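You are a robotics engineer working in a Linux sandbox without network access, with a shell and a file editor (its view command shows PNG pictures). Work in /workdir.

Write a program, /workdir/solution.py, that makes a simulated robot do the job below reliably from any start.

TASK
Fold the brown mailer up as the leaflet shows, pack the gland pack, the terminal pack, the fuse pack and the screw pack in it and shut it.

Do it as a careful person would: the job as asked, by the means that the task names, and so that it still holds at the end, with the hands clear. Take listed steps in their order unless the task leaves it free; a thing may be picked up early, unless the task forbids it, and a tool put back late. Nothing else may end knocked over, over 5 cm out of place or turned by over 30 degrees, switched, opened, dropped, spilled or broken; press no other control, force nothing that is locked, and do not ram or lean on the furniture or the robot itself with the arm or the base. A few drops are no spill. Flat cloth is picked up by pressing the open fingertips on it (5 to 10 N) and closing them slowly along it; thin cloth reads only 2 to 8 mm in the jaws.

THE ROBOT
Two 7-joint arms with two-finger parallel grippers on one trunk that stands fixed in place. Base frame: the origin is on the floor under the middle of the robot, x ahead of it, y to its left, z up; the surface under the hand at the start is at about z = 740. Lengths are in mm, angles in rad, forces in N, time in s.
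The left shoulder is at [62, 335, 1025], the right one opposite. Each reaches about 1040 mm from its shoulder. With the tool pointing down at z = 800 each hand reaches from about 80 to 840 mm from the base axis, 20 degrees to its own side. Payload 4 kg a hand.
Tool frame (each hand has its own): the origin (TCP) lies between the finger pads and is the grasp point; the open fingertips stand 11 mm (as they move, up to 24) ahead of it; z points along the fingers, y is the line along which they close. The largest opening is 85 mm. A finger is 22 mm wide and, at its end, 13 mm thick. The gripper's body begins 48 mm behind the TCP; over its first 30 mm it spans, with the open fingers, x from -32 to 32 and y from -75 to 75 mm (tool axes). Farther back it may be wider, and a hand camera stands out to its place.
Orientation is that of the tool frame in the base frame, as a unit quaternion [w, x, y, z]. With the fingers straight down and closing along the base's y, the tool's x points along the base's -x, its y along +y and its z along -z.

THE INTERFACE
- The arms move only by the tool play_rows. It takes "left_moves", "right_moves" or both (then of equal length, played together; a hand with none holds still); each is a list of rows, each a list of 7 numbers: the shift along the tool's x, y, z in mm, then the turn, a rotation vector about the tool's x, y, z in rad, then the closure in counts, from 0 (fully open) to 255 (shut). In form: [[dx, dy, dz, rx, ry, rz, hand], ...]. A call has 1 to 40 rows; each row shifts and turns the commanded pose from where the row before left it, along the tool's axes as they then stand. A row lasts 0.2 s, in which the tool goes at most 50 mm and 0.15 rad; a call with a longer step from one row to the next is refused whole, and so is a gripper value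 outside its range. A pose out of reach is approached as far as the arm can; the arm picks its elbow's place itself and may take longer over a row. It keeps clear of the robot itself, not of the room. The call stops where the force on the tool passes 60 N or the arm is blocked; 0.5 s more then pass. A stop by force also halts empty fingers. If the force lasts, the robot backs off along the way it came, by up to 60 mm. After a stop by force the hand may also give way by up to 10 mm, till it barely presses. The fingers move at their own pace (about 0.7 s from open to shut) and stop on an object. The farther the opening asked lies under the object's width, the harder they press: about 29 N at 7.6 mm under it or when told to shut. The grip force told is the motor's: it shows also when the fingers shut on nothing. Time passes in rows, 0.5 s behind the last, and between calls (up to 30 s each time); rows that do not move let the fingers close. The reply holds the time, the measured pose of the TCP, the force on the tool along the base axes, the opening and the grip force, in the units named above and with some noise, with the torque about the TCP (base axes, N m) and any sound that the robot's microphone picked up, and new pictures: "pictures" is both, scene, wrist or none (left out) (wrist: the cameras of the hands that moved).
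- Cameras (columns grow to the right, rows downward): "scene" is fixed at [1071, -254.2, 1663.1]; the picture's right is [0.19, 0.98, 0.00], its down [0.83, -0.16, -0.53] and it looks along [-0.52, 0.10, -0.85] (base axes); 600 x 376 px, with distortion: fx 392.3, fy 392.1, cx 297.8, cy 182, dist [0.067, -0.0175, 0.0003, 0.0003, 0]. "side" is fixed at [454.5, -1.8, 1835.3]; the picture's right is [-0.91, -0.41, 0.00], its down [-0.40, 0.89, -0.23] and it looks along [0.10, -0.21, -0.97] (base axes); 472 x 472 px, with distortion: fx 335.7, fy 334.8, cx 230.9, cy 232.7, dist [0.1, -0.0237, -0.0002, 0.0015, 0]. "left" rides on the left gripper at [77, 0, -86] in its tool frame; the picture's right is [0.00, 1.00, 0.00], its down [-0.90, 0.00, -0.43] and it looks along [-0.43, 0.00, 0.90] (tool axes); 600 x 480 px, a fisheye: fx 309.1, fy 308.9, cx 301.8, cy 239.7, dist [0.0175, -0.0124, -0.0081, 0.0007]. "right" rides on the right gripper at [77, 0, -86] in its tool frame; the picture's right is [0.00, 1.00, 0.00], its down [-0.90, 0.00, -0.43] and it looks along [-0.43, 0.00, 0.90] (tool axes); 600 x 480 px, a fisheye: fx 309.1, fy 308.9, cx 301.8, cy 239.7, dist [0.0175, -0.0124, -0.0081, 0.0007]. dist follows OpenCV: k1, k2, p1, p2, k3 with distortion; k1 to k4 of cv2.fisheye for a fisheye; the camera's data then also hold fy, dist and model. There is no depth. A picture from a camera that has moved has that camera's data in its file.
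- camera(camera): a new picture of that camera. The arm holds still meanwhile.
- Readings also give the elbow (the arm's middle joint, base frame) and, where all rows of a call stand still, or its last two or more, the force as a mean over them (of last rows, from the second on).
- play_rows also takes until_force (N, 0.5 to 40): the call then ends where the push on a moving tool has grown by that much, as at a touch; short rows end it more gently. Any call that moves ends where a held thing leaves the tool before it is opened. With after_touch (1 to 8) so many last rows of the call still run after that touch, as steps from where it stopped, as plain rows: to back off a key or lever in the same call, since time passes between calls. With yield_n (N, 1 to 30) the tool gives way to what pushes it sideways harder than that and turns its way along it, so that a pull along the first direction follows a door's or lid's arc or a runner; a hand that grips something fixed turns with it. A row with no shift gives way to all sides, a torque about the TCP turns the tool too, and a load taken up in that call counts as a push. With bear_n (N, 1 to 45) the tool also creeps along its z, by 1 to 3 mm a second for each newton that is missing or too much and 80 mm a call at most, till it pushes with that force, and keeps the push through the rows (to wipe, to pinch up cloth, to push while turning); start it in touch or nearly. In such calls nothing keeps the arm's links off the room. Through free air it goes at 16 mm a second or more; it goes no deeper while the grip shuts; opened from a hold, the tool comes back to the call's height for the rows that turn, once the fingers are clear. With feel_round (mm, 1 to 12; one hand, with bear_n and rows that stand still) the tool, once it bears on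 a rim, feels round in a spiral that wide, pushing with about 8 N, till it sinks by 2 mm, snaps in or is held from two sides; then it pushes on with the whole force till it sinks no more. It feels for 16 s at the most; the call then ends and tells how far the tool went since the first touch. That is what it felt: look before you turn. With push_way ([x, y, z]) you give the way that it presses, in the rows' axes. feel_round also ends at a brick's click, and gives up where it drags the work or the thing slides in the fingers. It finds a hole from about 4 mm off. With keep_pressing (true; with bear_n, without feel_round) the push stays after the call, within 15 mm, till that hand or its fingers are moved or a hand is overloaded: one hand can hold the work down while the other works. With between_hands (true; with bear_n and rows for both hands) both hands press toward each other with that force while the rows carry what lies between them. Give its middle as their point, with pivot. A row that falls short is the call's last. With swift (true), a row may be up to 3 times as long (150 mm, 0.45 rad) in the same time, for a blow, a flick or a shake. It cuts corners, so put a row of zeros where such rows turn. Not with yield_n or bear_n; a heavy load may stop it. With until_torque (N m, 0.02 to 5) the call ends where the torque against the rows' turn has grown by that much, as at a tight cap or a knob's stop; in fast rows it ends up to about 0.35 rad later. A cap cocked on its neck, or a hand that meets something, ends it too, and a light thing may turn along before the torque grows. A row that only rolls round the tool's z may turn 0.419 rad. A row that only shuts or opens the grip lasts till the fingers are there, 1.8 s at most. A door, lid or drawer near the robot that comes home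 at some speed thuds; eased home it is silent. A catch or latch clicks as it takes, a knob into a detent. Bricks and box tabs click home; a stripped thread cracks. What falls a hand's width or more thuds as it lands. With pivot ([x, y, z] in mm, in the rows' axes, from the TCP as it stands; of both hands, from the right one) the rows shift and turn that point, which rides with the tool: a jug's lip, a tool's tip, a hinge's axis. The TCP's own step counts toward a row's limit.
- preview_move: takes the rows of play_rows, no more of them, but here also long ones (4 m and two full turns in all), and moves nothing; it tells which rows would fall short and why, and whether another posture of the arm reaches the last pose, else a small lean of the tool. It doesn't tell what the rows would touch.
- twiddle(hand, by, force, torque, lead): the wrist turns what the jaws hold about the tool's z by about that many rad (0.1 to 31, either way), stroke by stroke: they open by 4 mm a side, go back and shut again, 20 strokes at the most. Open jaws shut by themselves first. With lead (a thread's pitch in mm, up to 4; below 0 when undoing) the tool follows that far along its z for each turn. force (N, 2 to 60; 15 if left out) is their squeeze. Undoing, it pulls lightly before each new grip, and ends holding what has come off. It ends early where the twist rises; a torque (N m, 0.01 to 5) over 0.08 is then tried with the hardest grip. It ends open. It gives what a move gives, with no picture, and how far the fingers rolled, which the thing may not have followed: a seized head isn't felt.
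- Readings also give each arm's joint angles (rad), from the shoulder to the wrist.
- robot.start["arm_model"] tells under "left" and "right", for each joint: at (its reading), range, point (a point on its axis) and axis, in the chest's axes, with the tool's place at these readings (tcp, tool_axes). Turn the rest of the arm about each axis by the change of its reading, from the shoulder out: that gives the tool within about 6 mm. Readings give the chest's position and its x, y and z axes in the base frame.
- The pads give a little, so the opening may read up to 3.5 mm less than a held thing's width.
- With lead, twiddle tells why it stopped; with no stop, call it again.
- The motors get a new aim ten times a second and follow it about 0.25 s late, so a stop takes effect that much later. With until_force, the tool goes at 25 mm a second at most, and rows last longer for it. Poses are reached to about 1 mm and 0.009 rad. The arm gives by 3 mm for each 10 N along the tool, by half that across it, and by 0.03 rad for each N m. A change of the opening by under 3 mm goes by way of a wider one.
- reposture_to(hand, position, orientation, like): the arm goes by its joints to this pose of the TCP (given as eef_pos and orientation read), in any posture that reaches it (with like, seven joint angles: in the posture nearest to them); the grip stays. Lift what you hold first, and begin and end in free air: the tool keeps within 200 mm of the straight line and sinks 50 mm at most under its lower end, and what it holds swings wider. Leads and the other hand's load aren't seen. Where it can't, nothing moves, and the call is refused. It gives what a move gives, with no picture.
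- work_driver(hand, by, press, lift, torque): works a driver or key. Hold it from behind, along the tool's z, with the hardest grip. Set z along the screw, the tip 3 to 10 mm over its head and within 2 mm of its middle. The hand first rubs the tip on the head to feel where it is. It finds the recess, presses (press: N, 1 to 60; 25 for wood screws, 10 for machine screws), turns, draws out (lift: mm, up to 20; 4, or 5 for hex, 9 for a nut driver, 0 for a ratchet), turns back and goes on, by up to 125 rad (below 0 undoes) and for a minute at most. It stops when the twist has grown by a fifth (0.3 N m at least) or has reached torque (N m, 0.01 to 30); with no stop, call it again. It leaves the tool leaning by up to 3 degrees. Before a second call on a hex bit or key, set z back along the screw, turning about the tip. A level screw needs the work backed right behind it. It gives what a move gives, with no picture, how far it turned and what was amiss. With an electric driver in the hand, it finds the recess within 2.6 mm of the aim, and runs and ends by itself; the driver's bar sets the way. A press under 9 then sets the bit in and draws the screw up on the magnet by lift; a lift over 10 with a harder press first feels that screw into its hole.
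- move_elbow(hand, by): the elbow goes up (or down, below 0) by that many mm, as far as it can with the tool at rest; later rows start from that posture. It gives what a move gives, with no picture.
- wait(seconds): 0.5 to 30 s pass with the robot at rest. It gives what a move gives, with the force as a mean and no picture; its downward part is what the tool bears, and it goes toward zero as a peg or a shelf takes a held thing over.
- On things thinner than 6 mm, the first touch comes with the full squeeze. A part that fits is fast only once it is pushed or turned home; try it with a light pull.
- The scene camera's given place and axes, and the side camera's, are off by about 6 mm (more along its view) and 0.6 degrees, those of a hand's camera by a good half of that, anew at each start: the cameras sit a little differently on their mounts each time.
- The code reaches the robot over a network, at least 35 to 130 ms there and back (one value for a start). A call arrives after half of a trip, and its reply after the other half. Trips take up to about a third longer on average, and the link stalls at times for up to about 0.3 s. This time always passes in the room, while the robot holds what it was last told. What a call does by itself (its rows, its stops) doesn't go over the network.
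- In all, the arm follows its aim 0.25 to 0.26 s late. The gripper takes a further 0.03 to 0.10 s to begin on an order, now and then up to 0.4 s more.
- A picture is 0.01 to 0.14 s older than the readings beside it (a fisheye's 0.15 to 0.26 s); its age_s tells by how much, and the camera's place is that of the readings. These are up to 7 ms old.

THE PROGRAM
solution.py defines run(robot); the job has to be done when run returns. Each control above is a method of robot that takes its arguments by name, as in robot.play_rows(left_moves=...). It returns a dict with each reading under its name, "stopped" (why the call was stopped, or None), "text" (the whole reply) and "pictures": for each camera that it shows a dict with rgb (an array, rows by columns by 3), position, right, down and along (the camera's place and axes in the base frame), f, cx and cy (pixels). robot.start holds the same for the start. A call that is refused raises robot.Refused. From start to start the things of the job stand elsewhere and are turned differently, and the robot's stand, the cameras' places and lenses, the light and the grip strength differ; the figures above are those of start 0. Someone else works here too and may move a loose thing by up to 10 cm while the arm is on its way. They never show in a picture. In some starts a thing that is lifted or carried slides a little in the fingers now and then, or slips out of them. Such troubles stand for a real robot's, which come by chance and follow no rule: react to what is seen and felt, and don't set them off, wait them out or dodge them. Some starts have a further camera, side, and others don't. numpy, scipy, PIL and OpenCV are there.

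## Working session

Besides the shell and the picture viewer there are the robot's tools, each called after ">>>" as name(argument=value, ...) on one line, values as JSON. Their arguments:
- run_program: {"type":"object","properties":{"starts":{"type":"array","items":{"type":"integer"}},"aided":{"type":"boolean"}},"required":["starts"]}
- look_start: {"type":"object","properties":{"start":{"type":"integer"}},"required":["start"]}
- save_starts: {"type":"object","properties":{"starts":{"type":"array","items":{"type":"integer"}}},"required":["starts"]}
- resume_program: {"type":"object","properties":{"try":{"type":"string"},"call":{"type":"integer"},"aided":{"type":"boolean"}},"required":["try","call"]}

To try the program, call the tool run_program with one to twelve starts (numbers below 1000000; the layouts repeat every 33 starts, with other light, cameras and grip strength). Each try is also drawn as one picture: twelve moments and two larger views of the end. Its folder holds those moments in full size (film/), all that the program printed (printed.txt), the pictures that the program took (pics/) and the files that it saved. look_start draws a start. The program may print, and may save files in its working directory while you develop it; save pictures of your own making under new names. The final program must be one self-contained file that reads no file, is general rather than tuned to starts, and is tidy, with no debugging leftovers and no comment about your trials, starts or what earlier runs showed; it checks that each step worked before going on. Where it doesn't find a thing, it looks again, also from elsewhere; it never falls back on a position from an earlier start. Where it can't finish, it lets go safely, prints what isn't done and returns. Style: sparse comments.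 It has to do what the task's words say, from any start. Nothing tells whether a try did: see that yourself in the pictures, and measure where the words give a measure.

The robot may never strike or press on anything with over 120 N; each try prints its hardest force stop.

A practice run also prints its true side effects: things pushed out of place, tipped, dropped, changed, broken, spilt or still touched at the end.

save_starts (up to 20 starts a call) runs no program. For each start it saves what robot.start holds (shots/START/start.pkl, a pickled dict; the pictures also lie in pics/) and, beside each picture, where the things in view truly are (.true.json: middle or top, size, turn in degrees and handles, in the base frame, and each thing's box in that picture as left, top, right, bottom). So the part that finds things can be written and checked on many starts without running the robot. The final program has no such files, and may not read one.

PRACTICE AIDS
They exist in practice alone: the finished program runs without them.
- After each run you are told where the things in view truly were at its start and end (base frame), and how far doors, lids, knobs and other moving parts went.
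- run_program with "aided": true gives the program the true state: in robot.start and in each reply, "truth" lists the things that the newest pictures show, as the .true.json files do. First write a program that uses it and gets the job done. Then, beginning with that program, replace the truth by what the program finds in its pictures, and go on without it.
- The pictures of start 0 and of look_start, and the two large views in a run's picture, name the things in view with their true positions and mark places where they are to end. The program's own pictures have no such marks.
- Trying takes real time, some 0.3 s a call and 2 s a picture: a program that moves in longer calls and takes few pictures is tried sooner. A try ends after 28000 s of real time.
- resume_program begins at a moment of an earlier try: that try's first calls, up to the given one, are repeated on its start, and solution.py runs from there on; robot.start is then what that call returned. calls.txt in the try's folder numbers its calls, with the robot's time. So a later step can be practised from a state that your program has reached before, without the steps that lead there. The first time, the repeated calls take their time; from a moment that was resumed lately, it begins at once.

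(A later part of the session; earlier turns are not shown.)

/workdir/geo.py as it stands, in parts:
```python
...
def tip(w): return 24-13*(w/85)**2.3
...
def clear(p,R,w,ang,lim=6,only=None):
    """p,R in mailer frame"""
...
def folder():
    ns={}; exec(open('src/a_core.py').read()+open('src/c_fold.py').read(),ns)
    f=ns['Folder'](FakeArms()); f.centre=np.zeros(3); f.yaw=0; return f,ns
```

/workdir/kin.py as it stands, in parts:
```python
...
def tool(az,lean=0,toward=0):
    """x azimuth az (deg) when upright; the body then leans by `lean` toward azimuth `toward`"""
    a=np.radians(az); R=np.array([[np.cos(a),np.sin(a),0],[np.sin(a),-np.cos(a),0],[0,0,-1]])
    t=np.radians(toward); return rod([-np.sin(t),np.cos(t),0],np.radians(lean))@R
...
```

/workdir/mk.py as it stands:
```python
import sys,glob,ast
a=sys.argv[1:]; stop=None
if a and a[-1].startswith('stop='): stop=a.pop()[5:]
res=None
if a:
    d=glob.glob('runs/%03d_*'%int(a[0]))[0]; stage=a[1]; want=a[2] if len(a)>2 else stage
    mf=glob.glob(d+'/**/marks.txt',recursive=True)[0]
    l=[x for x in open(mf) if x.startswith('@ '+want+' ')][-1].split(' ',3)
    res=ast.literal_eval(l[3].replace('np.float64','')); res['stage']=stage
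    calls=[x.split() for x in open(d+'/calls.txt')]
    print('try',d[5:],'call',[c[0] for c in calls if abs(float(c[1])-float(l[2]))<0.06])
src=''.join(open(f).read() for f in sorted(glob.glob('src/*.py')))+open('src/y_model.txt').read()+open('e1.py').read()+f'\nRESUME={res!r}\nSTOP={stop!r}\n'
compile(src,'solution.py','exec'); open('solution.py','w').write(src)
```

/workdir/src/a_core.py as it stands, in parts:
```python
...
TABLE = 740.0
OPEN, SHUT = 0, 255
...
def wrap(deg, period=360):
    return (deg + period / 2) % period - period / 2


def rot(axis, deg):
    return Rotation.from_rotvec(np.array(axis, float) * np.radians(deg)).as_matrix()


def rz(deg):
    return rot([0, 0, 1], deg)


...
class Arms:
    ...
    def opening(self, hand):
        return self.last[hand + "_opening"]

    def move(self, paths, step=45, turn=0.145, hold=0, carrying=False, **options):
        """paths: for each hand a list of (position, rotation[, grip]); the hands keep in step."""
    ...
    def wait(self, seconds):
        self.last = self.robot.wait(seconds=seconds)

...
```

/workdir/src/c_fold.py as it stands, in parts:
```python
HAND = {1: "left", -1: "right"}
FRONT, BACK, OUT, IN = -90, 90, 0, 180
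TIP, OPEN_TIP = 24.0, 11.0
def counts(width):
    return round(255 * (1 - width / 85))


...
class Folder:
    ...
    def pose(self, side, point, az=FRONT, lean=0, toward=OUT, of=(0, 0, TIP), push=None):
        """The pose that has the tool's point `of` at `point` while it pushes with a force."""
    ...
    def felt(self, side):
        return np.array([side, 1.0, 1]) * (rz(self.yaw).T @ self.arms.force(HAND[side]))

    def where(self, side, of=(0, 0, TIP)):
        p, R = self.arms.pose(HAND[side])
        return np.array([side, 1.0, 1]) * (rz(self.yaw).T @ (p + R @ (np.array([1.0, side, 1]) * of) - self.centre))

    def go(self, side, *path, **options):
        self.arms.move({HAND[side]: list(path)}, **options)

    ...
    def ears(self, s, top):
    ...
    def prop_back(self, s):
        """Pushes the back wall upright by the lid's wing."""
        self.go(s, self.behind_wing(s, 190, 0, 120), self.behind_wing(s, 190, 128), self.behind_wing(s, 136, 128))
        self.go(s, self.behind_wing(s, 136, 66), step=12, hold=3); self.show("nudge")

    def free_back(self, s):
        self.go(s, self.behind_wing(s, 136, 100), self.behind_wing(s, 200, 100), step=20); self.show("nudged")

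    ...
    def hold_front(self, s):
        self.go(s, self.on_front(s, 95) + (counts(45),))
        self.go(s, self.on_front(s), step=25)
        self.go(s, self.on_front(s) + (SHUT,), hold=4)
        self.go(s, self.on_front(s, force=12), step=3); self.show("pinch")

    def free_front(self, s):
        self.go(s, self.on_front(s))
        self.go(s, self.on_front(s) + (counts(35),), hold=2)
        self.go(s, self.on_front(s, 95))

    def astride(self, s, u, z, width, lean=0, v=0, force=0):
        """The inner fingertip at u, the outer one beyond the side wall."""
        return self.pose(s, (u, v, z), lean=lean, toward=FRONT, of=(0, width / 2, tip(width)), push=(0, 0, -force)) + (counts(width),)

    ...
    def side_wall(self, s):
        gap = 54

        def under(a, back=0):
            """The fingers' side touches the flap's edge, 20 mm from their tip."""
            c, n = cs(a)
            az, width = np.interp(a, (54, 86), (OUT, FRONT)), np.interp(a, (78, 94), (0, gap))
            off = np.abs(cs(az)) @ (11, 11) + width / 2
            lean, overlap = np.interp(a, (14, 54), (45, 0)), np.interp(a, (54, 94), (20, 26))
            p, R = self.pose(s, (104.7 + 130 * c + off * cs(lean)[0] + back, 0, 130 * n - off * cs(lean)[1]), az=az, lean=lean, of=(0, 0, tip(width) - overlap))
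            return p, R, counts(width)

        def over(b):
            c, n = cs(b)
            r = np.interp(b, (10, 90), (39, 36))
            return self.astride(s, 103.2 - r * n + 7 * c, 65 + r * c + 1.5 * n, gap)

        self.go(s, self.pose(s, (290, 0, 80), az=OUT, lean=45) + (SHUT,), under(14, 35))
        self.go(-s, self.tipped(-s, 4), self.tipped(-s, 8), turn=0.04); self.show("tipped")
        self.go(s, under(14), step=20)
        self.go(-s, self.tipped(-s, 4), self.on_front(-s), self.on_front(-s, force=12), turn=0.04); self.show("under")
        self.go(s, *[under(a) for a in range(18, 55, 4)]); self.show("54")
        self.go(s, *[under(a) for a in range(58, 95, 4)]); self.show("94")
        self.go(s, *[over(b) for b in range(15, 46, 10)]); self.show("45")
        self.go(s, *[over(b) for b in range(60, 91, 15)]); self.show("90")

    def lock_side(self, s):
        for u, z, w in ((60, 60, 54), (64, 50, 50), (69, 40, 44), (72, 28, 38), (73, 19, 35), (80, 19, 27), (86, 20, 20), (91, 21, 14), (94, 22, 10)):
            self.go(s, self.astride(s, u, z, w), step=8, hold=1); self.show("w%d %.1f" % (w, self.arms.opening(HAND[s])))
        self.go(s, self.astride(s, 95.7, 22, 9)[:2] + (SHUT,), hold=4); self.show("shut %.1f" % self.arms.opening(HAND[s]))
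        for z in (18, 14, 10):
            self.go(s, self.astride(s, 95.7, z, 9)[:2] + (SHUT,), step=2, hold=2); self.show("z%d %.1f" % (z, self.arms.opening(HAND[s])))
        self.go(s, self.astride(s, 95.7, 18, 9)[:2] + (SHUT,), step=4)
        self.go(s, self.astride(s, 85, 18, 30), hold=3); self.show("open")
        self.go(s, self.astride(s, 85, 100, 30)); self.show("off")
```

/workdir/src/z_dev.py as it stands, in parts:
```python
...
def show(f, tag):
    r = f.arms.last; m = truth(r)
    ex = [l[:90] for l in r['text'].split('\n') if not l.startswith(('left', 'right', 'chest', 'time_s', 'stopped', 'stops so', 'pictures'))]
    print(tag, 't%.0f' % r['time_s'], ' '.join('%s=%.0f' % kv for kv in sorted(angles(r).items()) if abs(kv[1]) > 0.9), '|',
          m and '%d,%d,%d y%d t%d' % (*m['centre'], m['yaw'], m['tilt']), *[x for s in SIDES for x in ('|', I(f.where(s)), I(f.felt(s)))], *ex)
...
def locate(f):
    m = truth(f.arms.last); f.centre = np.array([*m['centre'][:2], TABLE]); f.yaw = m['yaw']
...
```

>>> resume_program(try="041_start13", call=38, aided=true)

```text
start 13: the program ran to its end; ended at 185 s after 40 calls; force stops 0; side effects: kit box front is still touched; picture: runs/043_start13/film.png
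truly, at the start (base frame, mm): brown mailer middle [675.0, 100.0, 741.0], turned 97.0 degrees; gland pack middle [732.0, 377.0, 751.0], turned -51.0 degrees; brown mailer inside top [671.0, 100.0, 743.0], turned 97.0 degrees; terminal pack middle [564.0, -339.0, 750.0], turned 5.0 degrees; fuse pack middle [528.0, 341.0, 749.0], turned -80.0 degrees; screw pack middle [600.0, -181.0, 749.0], turned -57.0 degrees; brown mailer right inner wall middle [650.0, 303.0, 741.0], turned to 0.0 degrees (shut 90.0, open 0.0); brown mailer right back ear middle [566.0, 216.0, 741.0], turned to 0.0 degrees (shut 90.0, open 0.0); brown mailer left lid wing middle [501.0, -38.0, 741.0], turned to 0.0 degrees (shut 90.0, open 0.0); brown mailer right wall top middle [654.0, 269.0, 741.0], turned to 0.0 degrees (shut 90.0, open 0.0); brown mailer right lid wing middle [471.0, 191.0, 741.0], turned to 0.0 degrees (shut 90.0, open 0.0); brown mailer left back ear middle [598.0, -39.0, 741.0], turned to 0.0 degrees (shut 90.0, open 0.0); brown mailer right outer wall middle [658.0, 234.0, 741.0], turned to 0.0 degrees (shut 90.0, open 0.0); brown mailer left inner wall middle [701.0, -102.0, 741.0], turned to 0.0 degrees (shut 90.0, open 0.0); brown mailer left wall top middle [697.0, -68.0, 741.0], turned to 0.0 degrees (shut 90.0, open 0.0); brown mailer left outer wall middle [692.0, -34.0, 741.0], turned to 0.0 degrees (shut 90.0, open 0.0)
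truly, at the end (base frame, mm): brown mailer middle [511.0, 4.0, 742.0], turned 90.0 degrees; gland pack middle [732.0, 377.0, 751.0], turned -51.0 degrees; brown mailer inside top [507.0, 4.0, 743.0], turned 90.0 degrees; terminal pack middle [564.0, -339.0, 750.0], turned 5.0 degrees; fuse pack middle [528.0, 341.0, 749.0], turned -80.0 degrees; screw pack middle [519.0, -250.0, 749.0], turned -5.0 degrees; brown mailer front wall middle [577.0, 4.0, 773.0], turned to 87.7 degrees (shut 90.0, open 0.0); brown mailer right wall top middle [512.0, 105.0, 806.0], turned to 76.9 degrees (shut 90.0, open 0.0); brown mailer right lid wing middle [445.0, 120.0, 868.0], turned to 1.4 degrees (shut 90.0, open 0.0); brown mailer left front ear middle [582.0, -124.0, 771.0], turned to -12.0 degrees (shut 90.0, open 0.0); brown mailer right inner wall middle [512.0, 101.0, 775.0], turned to 102.3 degrees (shut 90.0, open 0.0); brown mailer right outer wall middle [512.0, 108.0, 773.0], turned to 89.7 degrees (shut 90.0, open 0.0); brown mailer right back ear middle [475.0, 105.0, 773.0], turned to 89.6 degrees (shut 90.0, open 0.0); brown mailer right front ear middle [548.0, 104.0, 773.0], turned to 89.6 degrees (shut 90.0, open 0.0); brown mailer left outer wall middle [511.0, -131.0, 742.0], turned to 0.7 degrees (shut 90.0, open 0.0); brown mailer lid middle [444.0, 5.0, 867.0], turned to 3.5 degrees (shut 90.0, open 0.0)
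truly, parts that move: brown mailer right inner wall turns from 90 (shut) to 0 (open) degrees: 0 at the start, 0 to 109.9 on the way, 102.3 at the end; brown mailer right back ear turns from 90 (shut) to 0 (open) degrees: 0 at the start, -29.5 to 155.3 on the way, 89.6 at the end; brown mailer left lid wing turns from 90 (shut) to 0 (open) degrees: 0 at the start, 0 to 0 on the way, 0 at the end; brown mailer right wall top turns from 90 (shut) to 0 (open) degrees: 0 at the start, 0 to 99.2 on the way, 76.9 at the end; brown mailer right lid wing turns from 90 (shut) to 0 (open) degrees: 0 at the start, 0 to 1.6 on the way, 1.4 at the end; brown mailer left back ear turns from 90 (shut) to 0 (open) degrees: 0 at the start, -29.5 to 0.5 on the way, -13.5 at the end; brown mailer right outer wall turns from 90 (shut) to 0 (open) degrees: 0 at the start, 0 to 90.4 on the way, 89.7 at the end; brown mailer left inner wall turns from 90 (shut) to 0 (open) degrees: 0 at the start, 0 to 0.5 on the way, 0.4 at the end
) (-0.5 -0.2 0.4)
under t156 B=87 F=88 lFE=-12 lWT=1 rBE=92 rFE=93 rIW=4 rOW=9 rWT=5 | 511,5,742 y90 t0 | (224.4 2.8 10.5) (0.5 0.6 -0.8)
54 t158 B=87 F=88 lFE=-12 rBE=92 rFE=93 rIW=9 rLW=2 rOW=42 rWT=10 | 511,4,742 y90 t0 | (194.1 1.8 86.1) (2.0 -0.2 1.4)
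94 t162 B=87 F=88 lFE=-12 rBE=92 rFE=93 rIW=5 rLW=2 rOW=90 rWT=5 | 511,4,742 y90 t0 | (134.7 2.3 100.3) (0.8 -0.5 0.8)
45 t164 F=88 L=4 lFE=-12 rBE=92 rFE=93 rIW=13 rLW=2 rOW=90 rWT=28 | 511,3,742 y90 t0 | (108.6 2.5 91.0) (2.0 -0.3 2.1)
90 t165 F=88 L=4 lFE=-12 rBE=92 rFE=93 rIW=12 rLW=2 rOW=90 rWT=73 | 511,3,741 y90 t0 | (93.4 2.0 65.1) (1.0 0.4 3.3)
-- lock
w54 54.9 t166 F=88 L=4 lFE=-12 rBE=92 rFE=93 rIW=10 rLW=2 rOW=90 rWT=84 | 511,3,741 y90 t0 | (86.7 2.1 58.5) (0.8 0.2 1.8)
w50 49.9 t167 B=87 F=88 lFE=-12 rBE=92 rFE=93 rIW=12 rLW=2 rOW=90 rWT=99 | 511,3,741 y90 t0 | (89.0 2.0 48.8) (-0.5 -0.5 2.8)
w44 44.3 t169 B=87 F=88 lFE=-12 rBE=91 rFE=92 rIW=28 rLW=2 rOW=90 rWT=99 | 511,3,741 y90 t0 | (89.8 1.7 40.8) (-0.6 -0.2 3.3)
w38 38.5 t170 B=87 F=88 lFE=-12 rBE=91 rFE=92 rIW=45 rLW=2 rOW=90 rWT=99 | 511,3,741 y90 t0 | (89.7 2.0 28.5) (-1.8 0.4 3.3)
w35 35.6 t171 B=87 F=88 lFE=-12 rBE=90 rFE=91 rIW=52 rLW=2 rOW=90 rWT=99 | 511,3,741 y90 t0 | (88.8 2.1 19.6) (-0.7 -1.0 1.1)
w27 27.1 t172 B=87 F=88 lFE=-12 rBE=90 rFE=91 rIW=60 rLW=2 rOW=90 rWT=99 | 511,5,742 y90 t0 | (91.8 2.2 19.4) (-2.0 -0.3 -0.1)
w20 23.4 t173 B=87 F=88 lFE=-12 rBE=90 rFE=90 rIW=67 rLW=2 rOW=89 rWT=95 | 510,6,742 y89 t0 | (94.7 2.6 20.6) (-2.0 -0.8 0.2)
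w14 19.9 t174 B=87 F=88 lFE=-12 rBE=90 rFE=90 rIW=83 rLW=2 rOW=89 rWT=84 | 511,7,742 y89 t0 | (97.3 2.3 22.1) (-0.6 1.2 -2.0)
w10 14.8 t175 B=87 F=87 lFE=-12 rBE=90 rFE=90 rIW=100 rLW=2 rOW=89 rWT=73 | 511,6,742 y89 t0 | (98.6 2.4 22.6) (-0.2 -0.0 -1.3)
shut 9.2 t177 B=87 F=87 lFE=-12 rBE=90 rFE=90 rIW=110 rLW=2 rOW=90 rWT=70 | 511,5,742 y89 t0 | (100.3 2.0 23.4) (1.1 0.6 -0.5)
z18 9.2 t178 B=87 F=88 lFE=-12 rBE=90 rFE=90 rIW=110 rLW=1 rOW=90 rWT=70 | 511,5,741 y89 t0 | (100.0 1.2 23.2) (2.4 3.8 7.1)
z14 9.2 t180 B=87 F=88 lFE=-12 rBE=90 rFE=90 rIW=109 rLW=1 rOW=90 rWT=71 | 512,5,741 y89 t0 | (99.9 1.0 23.1) (4.0 4.5 12.7)
z10 9.2 t181 B=87 F=88 lFE=-12 rBE=90 rFE=90 rIW=109 rLW=1 rOW=90 rWT=71 | 512,5,741 y89 t0 | (99.9 0.9 23.0) (4.6 5.1 19.6)
open t184 B=87 F=88 lFE=-12 rBE=90 rFE=90 rIW=103 rLW=1 rOW=90 rWT=77 | 511,4,742 y90 t0 | (99.2 1.6 18.5) (-0.1 -0.2 -0.1)
off t184 F=88 L=4 lFE=-12 rBE=90 rFE=90 rIW=102 rLW=1 rOW=90 rWT=77 | 511,4,742 y90 t0 | (100.1 0.5 100.3) (0.3 0.2 0.8)
```

```bash
cd /workdir && head -12 runs/043_start13/printed.txt | cut -c1-200
cat > e1.py <<'E'
SIDES=(1,)
def top(f):
    s=1; locate(f)
    f.go(s,f.pose(s,(98,0,90),az=OUT)+(SHUT,),hold=3)
    f.go(s,f.pose(s,(98,0,72),az=OUT))
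    for F in (3,6,10,15,22,30):
        f.go(s,f.pose(s,(98,0,67),az=OUT,push=(0,0,-F)),step=2,hold=2); f.show('F%d'%F)
    f.go(s,f.pose(s,(98,0,100),az=OUT)); f.show('up')
    f.arms.wait(3); f.show('w')
STAGES=[('top',top)]
E
python3 mk.py 43 top end
```

```text
-- ears1
pinch t104 B=87 F=87 L=4 lBE=-14 lFE=-12 rFE=-12 | 510,5,742 y90 t0 | (204.7 181.3 217.3) (-0.2 -0.6 0.5)
ear t122 B=81 F=87 L=4 lFE=-12 rBE=155 rFE=-12 | 510,3,741 y90 t0 | (62.4 36.7 16.9) (0.2 -0.4 0.1)
back ear t124 B=81 F=87 L=4 lFE=-12 rBE=92 rFE=-12 | 510,4,741 y90 t0 | (66.7 -8.2 86.3) (0.6 -0.4 -0.5)
ear t138 B=81 F=88 lFE=-12 rBE=92 rFE=157 | 512,4,742 y89 t0 | (62.5 -33.9 26.3) (0.3 0.4 0.1)
ears t141 B=72 F=87 L=3 lFE=-12 rBE=92 rFE=93 | 509,4,742 y90 t0 | (69.4 13.3 86.8) (0.1 -0.3 0.0)
-- side1
nudge t148 B=92 F=87 L=4 lFE=-12 rBE=92 rFE=93 rLW=2 | 511,4,742 y89 t0 | (138.3 67.5 134.7) (-0.1 0.0 0.3)
nudged t150 B=89 F=87 L=4 lBE=-14 lFE=-12 rFE=93 rLW=2 | 511,4,742 y90 t0 | (201.8 103.1 133.7) (-0.0 0.7 0.0)
tipped t153 B=88 F=87 L=4 lFE=-12 lOW=6 lWT=2 rFE=93 | 511,2,759 y90 t8 | (259.4 2.9 8.8) (-0.5 -0.2 0.4)
under t156 B=87 F=88 lFE=-12 lWT=1 rBE=92 rFE=93 rIW=4 rOW=9 rWT=5 | 511,5,742 y90 t0 | (224.4 2.8 10.5) (0.5 0.6 -0.8)
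54 t158 B=87 F=88 lFE=-12 rBE=92 rFE=93 rIW=9 rLW=2 rOW=42 rWT=10 | 511,4,742 y90 t0 | (194.1 1.8 86.1) (2.0 -0.2 1.4)
try 043_start13 call ['78']
```

>>> resume_program(try="043_start13", call=78, aided=true)

```text
start 13: the program ran to its end; ended at 201 s after 10 calls; force stops 0; side effects: kit box front is still touched; picture: runs/044_start13/film.png
truly, at the start (base frame, mm): brown mailer middle [675.0, 100.0, 741.0], turned 97.0 degrees; gland pack middle [732.0, 377.0, 751.0], turned -51.0 degrees; brown mailer inside top [671.0, 100.0, 743.0], turned 97.0 degrees; terminal pack middle [564.0, -339.0, 750.0], turned 5.0 degrees; fuse pack middle [528.0, 341.0, 749.0], turned -80.0 degrees; screw pack middle [600.0, -181.0, 749.0], turned -57.0 degrees; brown mailer right inner wall middle [650.0, 303.0, 741.0], turned to 0.0 degrees (shut 90.0, open 0.0); brown mailer right back ear middle [566.0, 216.0, 741.0], turned to 0.0 degrees (shut 90.0, open 0.0); brown mailer left lid wing middle [501.0, -38.0, 741.0], turned to 0.0 degrees (shut 90.0, open 0.0); brown mailer right wall top middle [654.0, 269.0, 741.0], turned to 0.0 degrees (shut 90.0, open 0.0); brown mailer right lid wing middle [471.0, 191.0, 741.0], turned to 0.0 degrees (shut 90.0, open 0.0); brown mailer left back ear middle [598.0, -39.0, 741.0], turned to 0.0 degrees (shut 90.0, open 0.0); brown mailer right outer wall middle [658.0, 234.0, 741.0], turned to 0.0 degrees (shut 90.0, open 0.0); brown mailer left inner wall middle [701.0, -102.0, 741.0], turned to 0.0 degrees (shut 90.0, open 0.0); brown mailer left wall top middle [697.0, -68.0, 741.0], turned to 0.0 degrees (shut 90.0, open 0.0); brown mailer left outer wall middle [692.0, -34.0, 741.0], turned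 to 0.0 degrees (shut 90.0, open 0.0)
truly, at the end (base frame, mm): brown mailer middle [511.0, 5.0, 742.0], turned 90.0 degrees; gland pack middle [732.0, 377.0, 751.0], turned -51.0 degrees; brown mailer inside top [507.0, 5.0, 743.0], turned 90.0 degrees; terminal pack middle [564.0, -339.0, 750.0], turned 5.0 degrees; fuse pack middle [528.0, 341.0, 749.0], turned -80.0 degrees; screw pack middle [519.0, -251.0, 749.0], turned -5.0 degrees; brown mailer front wall middle [576.0, 4.0, 773.0], turned to 87.4 degrees (shut 90.0, open 0.0); brown mailer right wall top middle [511.0, 105.0, 805.0], turned to 89.4 degrees (shut 90.0, open 0.0); brown mailer right lid wing middle [444.0, 120.0, 868.0], turned to 1.4 degrees (shut 90.0, open 0.0); brown mailer left front ear middle [582.0, -124.0, 771.0], turned to -12.4 degrees (shut 90.0, open 0.0); brown mailer right inner wall middle [511.0, 101.0, 774.0], turned to 89.9 degrees (shut 90.0, open 0.0); brown mailer right outer wall middle [511.0, 108.0, 773.0], turned to 89.5 degrees (shut 90.0, open 0.0); brown mailer right back ear middle [474.0, 105.0, 773.0], turned to 89.5 degrees (shut 90.0, open 0.0); brown mailer right front ear middle [548.0, 105.0, 773.0], turned to 89.5 degrees (shut 90.0, open 0.0); brown mailer lid middle [443.0, 5.0, 867.0], turned to 3.2 degrees (shut 90.0, open 0.0); brown mailer left outer wall middle [510.0, -130.0, 742.0], turned to 0.7 degrees (shut 90.0, open 0.0)
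truly, parts that move: brown mailer right inner wall turns from 90 (shut) to 0 (open) degrees: 0 at the start, 0 to 109.1 on the way, 89.9 at the end; brown mailer right back ear turns from 90 (shut) to 0 (open) degrees: 0 at the start, -13.5 to 155.3 on the way, 89.5 at the end; brown mailer left lid wing turns from 90 (shut) to 0 (open) degrees: 0 at the start, 0 to 0 on the way, 0 at the end; brown mailer right wall top turns from 90 (shut) to 0 (open) degrees: 0 at the start, 0 to 99.3 on the way, 89.4 at the end; brown mailer right lid wing turns from 90 (shut) to 0 (open) degrees: 0 at the start, 0 to 1.5 on the way, 1.4 at the end; brown mailer left back ear turns from 90 (shut) to 0 (open) degrees: 0 at the start, -13.5 to 0 on the way, -11.5 at the end; brown mailer right outer wall turns from 90 (shut) to 0 (open) degrees: 0 at the start, 0 to 90.4 on the way, 89.5 at the end; brown mailer left inner wall turns from 90 (shut) to 0 (open) degrees: 0 at the start, 0 to 0.5 on the way, 0.4 at the end
-- top
F3 t190 F=87 L=3 lFE=-12 rBE=90 rFE=90 rIW=99 rLW=1 rOW=90 rWT=80 | 511,5,741 y90 t0 | (98.7 3.1 66.8) (-0.1 -0.1 1.4) heard: click, click
F6 t191 F=87 L=3 lFE=-12 rBE=90 rFE=90 rIW=99 rLW=1 rOW=90 rWT=80 | 511,5,741 y90 t0 | (98.7 3.1 66.7) (0.4 0.5 3.9)
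F10 t192 F=87 L=3 lFE=-12 rBE=90 rFE=90 rIW=99 rLW=1 rOW=90 rWT=80 | 511,5,741 y90 t0 | (98.7 3.1 66.5) (-0.1 -0.1 7.0)
F15 t194 F=87 L=3 lFE=-12 rBE=90 rFE=90 rIW=97 rLW=1 rOW=90 rWT=82 | 511,5,741 y90 t0 | (98.0 3.2 66.1) (0.1 1.6 11.6)
F22 t195 F=87 L=3 lFE=-12 rBE=90 rFE=90 rIW=93 rLW=1 rOW=90 rWT=86 | 511,5,741 y90 t0 | (97.7 3.2 65.6) (0.9 1.7 17.4)
F30 t197 F=87 L=3 lFE=-12 rBE=90 rFE=90 rIW=91 rLW=1 rOW=90 rWT=90 | 511,5,741 y90 t0 | (97.5 3.0 65.3) (0.7 1.9 25.2)
up t198 F=87 L=3 lFE=-12 rBE=90 rFE=90 rIW=90 rLW=1 rOW=90 rWT=89 | 510,5,742 y90 t0 | (97.6 1.7 101.1) (-0.4 -0.3 0.2)
w t201 F=87 L=3 lFE=-12 rBE=90 rFE=90 rIW=90 rLW=1 rOW=90 rWT=89 | 511,5,742 y90 t0 | (97.8 1.5 100.9) (-0.0 0.0 0.2)
```

```bash
cd /workdir
python3 - <<'E'
s=open('src/c_fold.py').read()
i=s.index('    def lock_side')
s=s[:i]+'''    def lock_side(self, s):
        self.go(s, *[self.astride(s, *at) for at in ((60, 60, 54), (64, 50, 50), (69, 40, 44), (71, 28, 39), (71, 18, 38), (71, 9, 38))], step=8); self.show("down")
        self.go(s, *[self.astride(s, *at) for at in ((77, 9, 30), (83, 10, 23), (88, 11, 17), (92, 12, 12), (94, 13, 8))], hold=2); self.show("closed %.1f" % self.arms.opening(HAND[s]))
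        self.go(s, self.astride(s, 95.7, 13, 9)[:2] + (SHUT,), hold=2); self.show("shut %.1f" % self.arms.opening(HAND[s]))
        self.go(s, self.astride(s, 95.7, 12, 9, force=14)[:2] + (SHUT,), step=3, hold=1); self.show("push %.1f" % self.arms.opening(HAND[s]))
        self.go(s, self.astride(s, 89, 8, 22), hold=3); self.show("open")
        self.go(s, self.astride(s, 89, 85, 22))
        self.go(s, self.pose(s, (99, 0, 85)) + (SHUT,), self.pose(s, (99, 0, 71)), step=8)
        self.go(s, self.pose(s, (99, 0, 66), push=(0, 0, -32)), step=4, hold=2); self.show("pressed")
        self.go(s, self.pose(s, (99, 0, 100))); self.show("off")

    def on_wing(self, s, fold, shut, back=0):
        """Holds a wing by its upper edge, folded by an angle, with the lid swung forward by another."""
        turn = rot([1, 0, 0], shut) @ rz(-fold)
        hinge = np.array([92, 66, 64.3])
        R = turn @ tool(OUT, 12, OUT)
        p = hinge + turn @ (35, 0, 80) - (TIP + back) * R[:, 2]
        Q, mirror = rz(self.yaw), np.diag([s, 1.0, 1])
        return self.centre + Q @ mirror @ p, Q @ mirror @ R @ np.diag([1.0, s, 1])

    def both(self, path, **options):
        self.arms.move({HAND[s]: path(s) for s in (1, -1)}, **options)

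    def wings(self, last=46):
        self.both(lambda s: [self.on_wing(s, 0, 0, 70) + (counts(45),)])
        self.both(lambda s: [self.on_wing(s, 0, 0)], step=25)
        self.both(lambda s: [self.on_wing(s, 0, 0) + (SHUT,)], hold=4); self.show("grip")
        self.both(lambda s: [self.on_wing(s, a, 0) for a in range(8, 97, 8)], hold=1); self.show("folded")
        self.both(lambda s: [self.on_wing(s, 96, a) for a in np.linspace(0, last, 9)[1:]], hold=2); self.show("swung")
        self.both(lambda s: [self.on_wing(s, 92, last) + (counts(14),)], hold=3); self.show("let go")
        self.both(lambda s: [self.on_wing(s, 92, last, 45)], step=20); self.show("out")
'''
open('src/c_fold.py','w').write(s)
E
cat > src/d_pack.py <<'E'


PACKS = {"gland pack": ((70, 44, 22), 1, (41, 30)), "screw pack": ((50, 34, 18), -1, (45, 30)),
         "terminal pack": ((68, 40, 20), -1, (41, -20)), "fuse pack": ((56, 36, 18), 1, (44, -20))}
BITE = 12


def holding(name, x, y, az, lift=0):
    """The pose that holds a pack by its ends, with its underside that high over the table."""
    (length, _, height), R = PACKS[name][0], tool(az, 12, az)
    return np.array([x, y, TABLE + height - BITE + lift]) - tip(length) * R[:, 2], R


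def pick(arms, hand, name, x, y, yaw):
    az, length = wrap(yaw + 90, 180), PACKS[name][0][0]
    arms.go(hand, holding(name, x, y, az, 90) + (counts(min(85, length + 24)),), turn=0.149)
    arms.go(hand, holding(name, x, y, az), step=30)
    arms.go(hand, holding(name, x, y, az) + (SHUT,), hold=3)
    arms.go(hand, holding(name, x, y, az, 90), carrying=True)


def put(arms, hand, name, x, y, az, lift=0):
    arms.go(hand, holding(name, x, y, az, 90), carrying=True)
    arms.go(hand, holding(name, x, y, az, lift + 12), carrying=True)
    arms.go(hand, holding(name, x, y, az, lift), step=6, hold=1, carrying=True)
    arms.go(hand, holding(name, x, y, az, lift) + (counts(PACKS[name][0][0] + 5),), hold=3)
    arms.go(hand, holding(name, x, y, az, 90))
E
cat > e1.py <<'E'
SIDES=(-1,)
def park(f):
    a=f.arms; f.free_front(-1); f.go(1,f.pose(1,(170,-40,130),az=OUT,lean=15))
    a.last=a.robot.camera(camera='scene') if 0 else a.last
    pick(a,'right','screw pack',519,-251,-5); a.wait(1); f.show('held'); put(a,'right','screw pack',520,-430,0); f.show('parked')
def probe(f):
    f.free_front(1); f.go(1,f.pose(1,(200,-40,130),az=OUT,lean=15)); locate(f); s=-1
    for w,u in ((75,41),(75,25),(75,15),(60,44),(60,30)):
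        f.go(s,f.pose(s,(u,0,85),of=(0,0,tip(w)))+(counts(w),),f.pose(s,(u,0,35),of=(0,0,tip(w))))
        f.go(s,f.pose(s,(u,0,4),of=(0,0,tip(w))),step=8,hold=2); print(w,u,f.where(s,(0,0,tip(w))),f.felt(s))
        f.go(s,f.pose(s,(u,0,85),of=(0,0,tip(w))))
STAGES=[('park',park),('ears2',lambda f:(locate(f),f.hold_front(1),f.ears(-1,160))),
('side2',lambda f:(f.prop_back(-1),f.free_back(-1),f.side_wall(-1))),('lock',lambda f:(f.lock_side(-1))),('probe',probe)]
E
python3 mk.py 44 park end; cat kin.py | head -50
cat > t5.py <<'E'
from geo import *
f,ns=folder(); globals().update({k:ns[k] for k in 'cs FRONT OUT BACK'.split()})
for fold,L in ((0,0),(30,0),(60,0),(96,0),(96,25),(96,46)):
    p,R=f.on_wing(1,fold,L); print(fold,L,p.round(0),clear(p,R,3,dict(F=87,B=88,L=L+2,rLW=fold,lLW=fold,rFE=90,rBE=90,rOW=90,rWT=90,rIW=90),12))
E
python3 t5.py
```

```text
try 044_start13 call ['88']
import numpy as np,pickle
from scipy.spatial.transform import Rotation as Rot
np.set_printoptions(suppress=True,precision=2,linewidth=200)
S=pickle.load(open('/workdir/shots/0/start.pkl','rb'))
def rod(a,t):
    K=np.array([[0,-a[2],a[1]],[a[2],0,-a[0]],[-a[1],a[0],0]]); return np.eye(3)+np.sin(t)*K+(1-np.cos(t))*K@K
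class Arm:
    def __init__(s,h,S=S):
        m=S['arm_model'][h]; s.at=np.array(m['at']); s.rng=np.array(m['range']); s.pt=np.array(m['point'])+[0,0,1024.7]
        s.ax=np.array(m['axis']); s.ax/=np.linalg.norm(s.ax,axis=1)[:,None]; s.tcp=np.array(m['tcp'])+[0,0,1024.7]; s.R=np.array(m['tool_axes']).T
    def fk(s,q):
        R=np.eye(3); t=np.zeros(3); P=[];A=[]
        for i in range(7):
            P.append(R@s.pt[i]+t); A.append(R@s.ax[i]); Q=rod(s.ax[i],q[i]-s.at[i])
            t=t+R@(s.pt[i]-Q@s.pt[i]); R=R@Q
        return R@s.tcp+t,R@s.R,np.array(P),np.array(A)
    def ik(s,p,R,q,ref=None,it=60):
        q=np.array(q,float); mid=s.rng.mean(1); half=np.diff(s.rng,axis=1)[:,0]/2
        for k in range(it):
            p0,R0,P,A=s.fk(q); e=np.r_[(p-p0)/300,Rot.from_matrix(R@R0.T).as_rotvec()]
            J=np.vstack([np.cross(A,p0-P).T/300,A.T]); Ji=J.T@np.linalg.inv(J@J.T+1e-4*np.eye(6))
            g=-0.1*(q-ref) if ref is not None else 0*q
            g=g-0.3*((q-mid)/half)**9
            d=Ji@e+(np.eye(7)-Ji@J)@g*(k<it-8)
            q=np.clip(q+d*min(1,0.3/(abs(d).max()+1e-9)),s.rng[:,0],s.rng[:,1])
        return q,np.linalg.norm(e)
def tool(az,lean=0,toward=0):
    """x azimuth az (deg) when upright; the body then leans by `lean` toward azimuth `toward`"""
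    a=np.radians(az); R=np.array([[np.cos(a),np.sin(a),0],[np.sin(a),-np.cos(a),0],[0,0,-1]])
    t=np.radians(toward); return rod([-np.sin(t),np.cos(t),0],np.radians(lean))@R
if __name__=='__main__':
  for h in ('left','right'):
    A=Arm(h); sg=1 if h=='left' else -1
    print(h,np.linalg.norm(np.diff(np.vstack([A.pt,A.tcp]),axis=0),axis=1))
    for x in (350,500,650):
      for lean,tw in [(0,0),(30,90),(60,90),(80,90),(30,180),(60,180),(30,0),(60,0),(30,-90)]:
        q0=A.at.copy(); q0[6]=0
        q,e=A.ik(np.array([x,sg*80,790.]),tool(0,lean,tw*sg),q0,ref=q0)
        print(x,lean,tw,q,'%.3f'%e,A.fk(q)[2][3].round())
0 0 [132.  66. 168.] finger-rLW -0(z170) tip-rLW -0(z160)
30 0 [127.  46. 168.] finger-rLW -0(z163) tip-rLW -0(z146)
60 0 [112.  31. 168.] tip-rLW -0(z148) finger-rLW -0(z166)
96 0 [ 88.  26. 168.] tip-rLW -0(z148) finger-rLW -0(z162) body-T 9(z221)
96 25 [ 88. -14. 141.] tip-rLW -0(z129) finger-rLW -0(z143) body-T 9(z202)
96 46 [ 88. -36. 108.] tip-rLW -0(z86) finger-rLW -0(z98) body-T 9(z166)
```

>>> resume_program(try="044_start13", call=88, aided=true)

```text
start 13: the program ran to its end; ended at 279 s after 30 calls; force stops 1, the hardest at 60 N; side effects: kit box front is still touched; picture: runs/045_start13/film.png
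truly, at the start (base frame, mm): brown mailer middle [675.0, 100.0, 741.0], turned 97.0 degrees; gland pack middle [732.0, 377.0, 751.0], turned -51.0 degrees; brown mailer inside top [671.0, 100.0, 743.0], turned 97.0 degrees; terminal pack middle [564.0, -339.0, 750.0], turned 5.0 degrees; fuse pack middle [528.0, 341.0, 749.0], turned -80.0 degrees; screw pack middle [600.0, -181.0, 749.0], turned -57.0 degrees; brown mailer right inner wall middle [650.0, 303.0, 741.0], turned to 0.0 degrees (shut 90.0, open 0.0); brown mailer right back ear middle [566.0, 216.0, 741.0], turned to 0.0 degrees (shut 90.0, open 0.0); brown mailer left lid wing middle [501.0, -38.0, 741.0], turned to 0.0 degrees (shut 90.0, open 0.0); brown mailer right wall top middle [654.0, 269.0, 741.0], turned to 0.0 degrees (shut 90.0, open 0.0); brown mailer right lid wing middle [471.0, 191.0, 741.0], turned to 0.0 degrees (shut 90.0, open 0.0); brown mailer left back ear middle [598.0, -39.0, 741.0], turned to 0.0 degrees (shut 90.0, open 0.0); brown mailer right outer wall middle [658.0, 234.0, 741.0], turned to 0.0 degrees (shut 90.0, open 0.0); brown mailer left inner wall middle [701.0, -102.0, 741.0], turned to 0.0 degrees (shut 90.0, open 0.0); brown mailer left wall top middle [697.0, -68.0, 741.0], turned to 0.0 degrees (shut 90.0, open 0.0); brown mailer left outer wall middle [692.0, -34.0, 741.0], turned to 0.0 degrees (shut 90.0, open 0.0)
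truly, at the end (base frame, mm): brown mailer middle [509.0, 2.0, 742.0], turned 90.0 degrees; gland pack middle [732.0, 377.0, 751.0], turned -51.0 degrees; brown mailer inside top [505.0, 2.0, 743.0], turned 90.0 degrees; terminal pack middle [564.0, -339.0, 750.0], turned 5.0 degrees; fuse pack middle [528.0, 341.0, 749.0], turned -80.0 degrees; screw pack middle [520.0, -429.0, 749.0], turned -90.0 degrees; brown mailer front wall middle [575.0, 3.0, 773.0], turned to 87.7 degrees (shut 90.0, open 0.0); brown mailer right front ear middle [545.0, 103.0, 773.0], turned to 89.5 degrees (shut 90.0, open 0.0); brown mailer left inner wall middle [511.0, -202.0, 743.0], turned to 0.8 degrees (shut 90.0, open 0.0); brown mailer right wall top middle [509.0, 103.0, 805.0], turned to 88.7 degrees (shut 90.0, open 0.0); brown mailer right inner wall middle [509.0, 99.0, 774.0], turned to 90.7 degrees (shut 90.0, open 0.0); brown mailer right outer wall middle [509.0, 106.0, 773.0], turned to 89.6 degrees (shut 90.0, open 0.0); brown mailer left wall top middle [511.0, -167.0, 742.0], turned to 1.0 degrees (shut 90.0, open 0.0); brown mailer back wall middle [445.0, 2.0, 773.0], turned to 88.8 degrees (shut 90.0, open 0.0); brown mailer left outer wall middle [511.0, -133.0, 742.0], turned to 0.2 degrees (shut 90.0, open 0.0); brown mailer left front ear middle [547.0, -95.0, 773.0], turned to 93.7 degrees (shut 90.0, open 0.0)
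truly, parts that move: brown mailer right inner wall turns from 90 (shut) to 0 (open) degrees: 0 at the start, 0 to 102 on the way, 90.7 at the end; brown mailer right back ear turns from 90 (shut) to 0 (open) degrees: 0 at the start, 0 to 90 on the way, 89.6 at the end; brown mailer left lid wing turns from 90 (shut) to 0 (open) degrees: 0 at the start, 0 to 6.3 on the way, 1.3 at the end; brown mailer right wall top turns from 90 (shut) to 0 (open) degrees: 0 at the start, 0 to 89.5 on the way, 88.7 at the end; brown mailer right lid wing turns from 90 (shut) to 0 (open) degrees: 0 at the start, 0 to 1.4 on the way, 1.4 at the end; brown mailer left back ear turns from 90 (shut) to 0 (open) degrees: 0 at the start, -11.4 to 157.8 on the way, 93.3 at the end; brown mailer right outer wall turns from 90 (shut) to 0 (open) degrees: 0 at the start, 0 to 90.4 on the way, 89.6 at the end; brown mailer left inner wall turns from 90 (shut) to 0 (open) degrees: 0 at the start, 0 to 0.9 on the way, 0.8 at the end
-- park
held t217 lWT=1 rBE=90 rFE=90 rIW=90 rLW=1 rOW=90 rWT=89 | 512,4,741 y91 t0 | (257.2 -7.4 90.8) (0.1 0.0 -0.3)
parked t225 B=87 F=87 L=3 rBE=90 rFE=90 rIW=90 rLW=1 rOW=90 rWT=89 | 512,4,741 y91 t0 | (435.2 -8.9 89.8) (0.6 0.2 0.6)
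-- ears2
pinch t232 B=87 F=88 L=3 lFE=-12 rBE=90 rFE=90 rIW=90 rLW=1 rOW=90 rWT=89 | 510,4,741 y91 t0 | (434.4 -0.3 89.6) (0.0 -0.1 -1.0)
ear t251 B=88 F=88 lBE=158 lWT=1 rFE=90 rIW=90 rOW=90 rWT=89 | 511,5,742 y90 t0 | (63.7 36.6 15.7) (0.4 -0.4 -0.0)
back ear t252 F=88 L=3 lBE=93 lFE=-12 rBE=90 rFE=90 rIW=90 rOW=90 rWT=89 | 511,5,742 y90 t0 | (66.3 -7.9 84.8) (-0.5 0.4 -0.8)
ear t266 F=88 lBE=93 lFE=159 lWT=1 rBE=90 rFE=90 rIW=90 rOW=90 rWT=89 | 511,5,742 y90 t0 | (61.6 -32.7 24.1) (0.2 0.4 0.1)
ears t268 F=88 L=2 lBE=93 lFE=94 rBE=90 rFE=90 rIW=91 rOW=90 rWT=89 | 508,3,741 y90 t0 | (67.3 13.3 84.6) (-0.2 0.2 0.1)
-- side2
nudge t275 B=89 F=88 L=6 lBE=93 lLW=6 rBE=90 rFE=90 rIW=91 rOW=90 rWT=89 | 509,2,742 y91 t0 | (139.1 70.3 132.0) (-0.4 0.6 -0.2)
nudged t277 B=89 F=88 L=4 lFE=94 lLW=1 rBE=90 rFE=90 rIW=91 rOW=90 rWT=89 | 509,2,742 y91 t0 | (202.9 104.2 130.6) (-0.4 -0.4 -0.2)
TROUBLE stopped in row 6 (right hand): the force on the tool passed its limit at 60 N (the readings are from after the stop); the commanded pose is now the measured one
at t279 B=89 F=88 lWT=1 rBE=90 rFE=90 rIW=91 rOW=90 rWT=89 | 509,2,742 y91 t0 | (261.8 2.5 8.1) (1.4 0.7 1.4)
[0.36, 0.86, 0.105, 1.457, -0.609, 0.845, -1.466] [-0.379, 0.986, -0.033, 1.695, -0.866, 1.038, -0.506]
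```

```bash
cd /workdir; sed -i "s/'screw pack',520,-430,0/'screw pack',630,-440,0/" e1.py && sed -i 's/under(14, 35)/under(14, 22)/' src/c_fold.py && python3 mk.py 44 park end
```

```text
try 044_start13 call ['88']
```

>>> resume_program(try="044_start13", call=88, aided=true)

```text
start 13: the program ran to its end; ended at 334 s after 65 calls; force stops 0; side effects: none; picture: runs/046_start13/film.png
truly, at the start (base frame, mm): brown mailer middle [675.0, 100.0, 741.0], turned 97.0 degrees; gland pack middle [732.0, 377.0, 751.0], turned -51.0 degrees; brown mailer inside top [671.0, 100.0, 743.0], turned 97.0 degrees; terminal pack middle [564.0, -339.0, 750.0], turned 5.0 degrees; fuse pack middle [528.0, 341.0, 749.0], turned -80.0 degrees; screw pack middle [600.0, -181.0, 749.0], turned -57.0 degrees; brown mailer right inner wall middle [650.0, 303.0, 741.0], turned to 0.0 degrees (shut 90.0, open 0.0); brown mailer right back ear middle [566.0, 216.0, 741.0], turned to 0.0 degrees (shut 90.0, open 0.0); brown mailer left lid wing middle [501.0, -38.0, 741.0], turned to 0.0 degrees (shut 90.0, open 0.0); brown mailer right wall top middle [654.0, 269.0, 741.0], turned to 0.0 degrees (shut 90.0, open 0.0); brown mailer right lid wing middle [471.0, 191.0, 741.0], turned to 0.0 degrees (shut 90.0, open 0.0); brown mailer left back ear middle [598.0, -39.0, 741.0], turned to 0.0 degrees (shut 90.0, open 0.0); brown mailer right outer wall middle [658.0, 234.0, 741.0], turned to 0.0 degrees (shut 90.0, open 0.0); brown mailer left inner wall middle [701.0, -102.0, 741.0], turned to 0.0 degrees (shut 90.0, open 0.0); brown mailer left wall top middle [697.0, -68.0, 741.0], turned to 0.0 degrees (shut 90.0, open 0.0); brown mailer left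 outer wall middle [692.0, -34.0, 741.0], turned to 0.0 degrees (shut 90.0, open 0.0)
truly, at the end (base frame, mm): brown mailer middle [510.0, -3.0, 741.0], turned 90.0 degrees; gland pack middle [732.0, 377.0, 751.0], turned -51.0 degrees; brown mailer inside top [506.0, -3.0, 743.0], turned 90.0 degrees; terminal pack middle [564.0, -339.0, 750.0], turned 5.0 degrees; fuse pack middle [528.0, 341.0, 749.0], turned -80.0 degrees; screw pack middle [631.0, -438.0, 749.0], turned -90.0 degrees; brown mailer lid middle [446.0, -3.0, 867.0], turned to 2.5 degrees (shut 90.0, open 0.0); brown mailer left wall top middle [510.0, -103.0, 804.0], turned to 93.8 degrees (shut 90.0, open 0.0); brown mailer back wall middle [445.0, -3.0, 773.0], turned to 88.9 degrees (shut 90.0, open 0.0); brown mailer left inner wall middle [510.0, -100.0, 773.0], turned to 85.5 degrees (shut 90.0, open 0.0); brown mailer front wall middle [575.0, -3.0, 773.0], turned to 87.7 degrees (shut 90.0, open 0.0); brown mailer left outer wall middle [510.0, -107.0, 773.0], turned to 89.6 degrees (shut 90.0, open 0.0); brown mailer left back ear middle [474.0, -103.0, 772.0], turned to 89.6 degrees (shut 90.0, open 0.0); brown mailer left front ear middle [546.0, -103.0, 773.0], turned to 89.5 degrees (shut 90.0, open 0.0); brown mailer left lid wing middle [447.0, -119.0, 868.0], turned to 1.3 degrees (shut 90.0, open 0.0); brown mailer right wall top middle [510.0, 97.0, 805.0], turned to 88.6 degrees (shut 90.0, open 0.0)
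truly, parts that move: brown mailer right inner wall turns from 90 (shut) to 0 (open) degrees: 0 at the start, 0 to 90.7 on the way, 90.7 at the end; brown mailer right back ear turns from 90 (shut) to 0 (open) degrees: 0 at the start, 0 to 89.6 on the way, 89.6 at the end; brown mailer left lid wing turns from 90 (shut) to 0 (open) degrees: 0 at the start, 0 to 6.4 on the way, 1.3 at the end; brown mailer right wall top turns from 90 (shut) to 0 (open) degrees: 0 at the start, 0 to 88.9 on the way, 88.6 at the end; brown mailer right lid wing turns from 90 (shut) to 0 (open) degrees: 0 at the start, 0 to 1.4 on the way, 1.3 at the end; brown mailer left back ear turns from 90 (shut) to 0 (open) degrees: 0 at the start, -11.4 to 158.7 on the way, 89.6 at the end; brown mailer right outer wall turns from 90 (shut) to 0 (open) degrees: 0 at the start, 0 to 89.6 on the way, 89.6 at the end; brown mailer left inner wall turns from 90 (shut) to 0 (open) degrees: 0 at the start, 0 to 109.4 on the way, 85.5 at the end
 rIW=90 rOW=90 rWT=89 | 511,5,742 y90 t0 | (65.7 -8.4 85.7) (-0.7 0.1 0.4)
ear t265 F=88 lBE=93 lFE=159 lWT=1 rBE=90 rFE=90 rIW=90 rOW=90 rWT=89 | 511,4,742 y90 t0 | (62.1 -32.5 25.0) (0.4 0.4 0.1)
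ears t266 F=87 L=2 lBE=93 lFE=94 rBE=90 rFE=90 rIW=91 rOW=90 rWT=89 | 508,3,741 y90 t0 | (67.0 13.9 85.8) (0.3 0.3 1.1)
-- side2
nudge t273 B=89 F=88 L=6 lBE=93 lLW=6 rBE=90 rFE=90 rIW=91 rOW=90 rWT=89 | 509,2,742 y90 t0 | (138.4 70.5 132.3) (0.1 0.5 0.1)
nudged t275 B=89 F=88 L=4 lFE=93 lLW=1 rBE=90 rFE=90 rIW=91 rOW=90 rWT=89 | 509,2,742 y90 t0 | (203.0 104.4 131.0) (1.0 0.2 0.3)
tipped t279 B=89 F=88 lWT=1 rBE=90 rFE=90 rIW=91 rOW=90 rWT=89 | 509,5,755 y90 t7 | (249.4 1.7 7.9) (1.8 1.4 7.5)
under t282 B=89 F=88 lIW=4 lOW=8 lWT=4 rBE=90 rFE=90 rIW=91 rOW=90 rWT=89 | 510,4,742 y90 t0 | (227.2 1.2 7.8) (3.5 -0.4 5.4)
54 t284 F=88 lIW=9 lLW=1 lOW=44 lWT=10 rBE=90 rFE=90 rIW=91 rOW=90 rWT=89 | 510,4,742 y90 t0 | (192.7 3.7 83.6) (2.5 0.6 1.6)
94 t288 F=88 lFE=93 lIW=6 lLW=1 lOW=90 lWT=7 rFE=90 rIW=91 rOW=90 rWT=89 | 510,4,742 y90 t0 | (134.9 3.6 97.8) (1.2 -0.2 0.7)
45 t290 F=88 lFE=93 lIW=13 lLW=1 lOW=90 lWT=32 rFE=90 rIW=91 rOW=90 rWT=89 | 510,4,741 y90 t0 | (109.9 3.1 87.8) (2.1 -0.2 2.7)
90 t291 F=88 lBE=93 lFE=93 lIW=11 lLW=1 lOW=90 lWT=76 rFE=90 rIW=91 rWT=89 | 510,4,741 y90 t0 | (94.7 2.3 62.6) (1.1 1.0 1.8)
-- lock
down t294 F=88 lBE=92 lFE=92 lIW=55 lOW=90 lWT=99 rFE=90 rIW=91 rOW=90 rWT=89 | 510,4,741 y90 t0 | (87.6 2.2 6.7) (-1.6 -0.8 1.7)
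closed 11.0 t296 F=88 lBE=90 lFE=90 lIW=109 lOW=90 lWT=69 rFE=90 rIW=91 rOW=90 rWT=89 | 510,4,742 y90 t1 | (99.8 3.1 10.6) (3.8 -0.4 -3.5)
shut 9.8 t297 F=88 lBE=90 lFE=90 lIW=108 lOW=90 lWT=72 rFE=90 rIW=91 rOW=90 rWT=89 | 510,4,742 y90 t1 | (100.5 2.9 10.6) (2.1 -1.5 -5.0)
push 9.8 t299 F=88 lBE=90 lFE=90 lIW=108 lOW=90 lWT=72 rFE=90 rIW=91 rOW=90 rWT=89 | 510,4,741 y90 t0 | (100.3 3.1 9.6) (3.8 2.0 13.7)
open t300 F=88 lBE=90 lFE=90 lIW=103 lOW=90 lWT=76 rFE=90 rIW=91 rOW=90 rWT=89 | 510,4,742 y90 t0 | (98.9 2.3 6.7) (-0.0 -0.1 -0.2)
pressed t305 F=88 lBE=90 lFE=90 lIW=86 lLW=1 lOW=90 lWT=94 rFE=90 rIW=91 rWT=89 | 510,4,741 y90 t0 | (98.1 3.7 64.9) (1.6 3.2 29.4) heard: click, click
off t306 F=88 lBE=90 lIW=86 lLW=1 lOW=90 lWT=94 rFE=90 rIW=91 rOW=90 rWT=89 | 510,4,742 y90 t0 | (99.4 4.8 101.2) (-0.3 0.1 0.2)
-- probe
75 41 [39.7  2.4 19.5] [ 4.   6.8 27.2]
75 25 [23.2  2.1  5.6] [ 0.2  0.1 -0.1]
75 15 [13.4  1.8  5.5] [-0.1  0.4 -0. ]
60 44 [41.3  1.  20. ] [-0.4  3.8 25.3]
60 30 [28.2  2.6  4.6] [ 0.2  0.1 -0.4]
```

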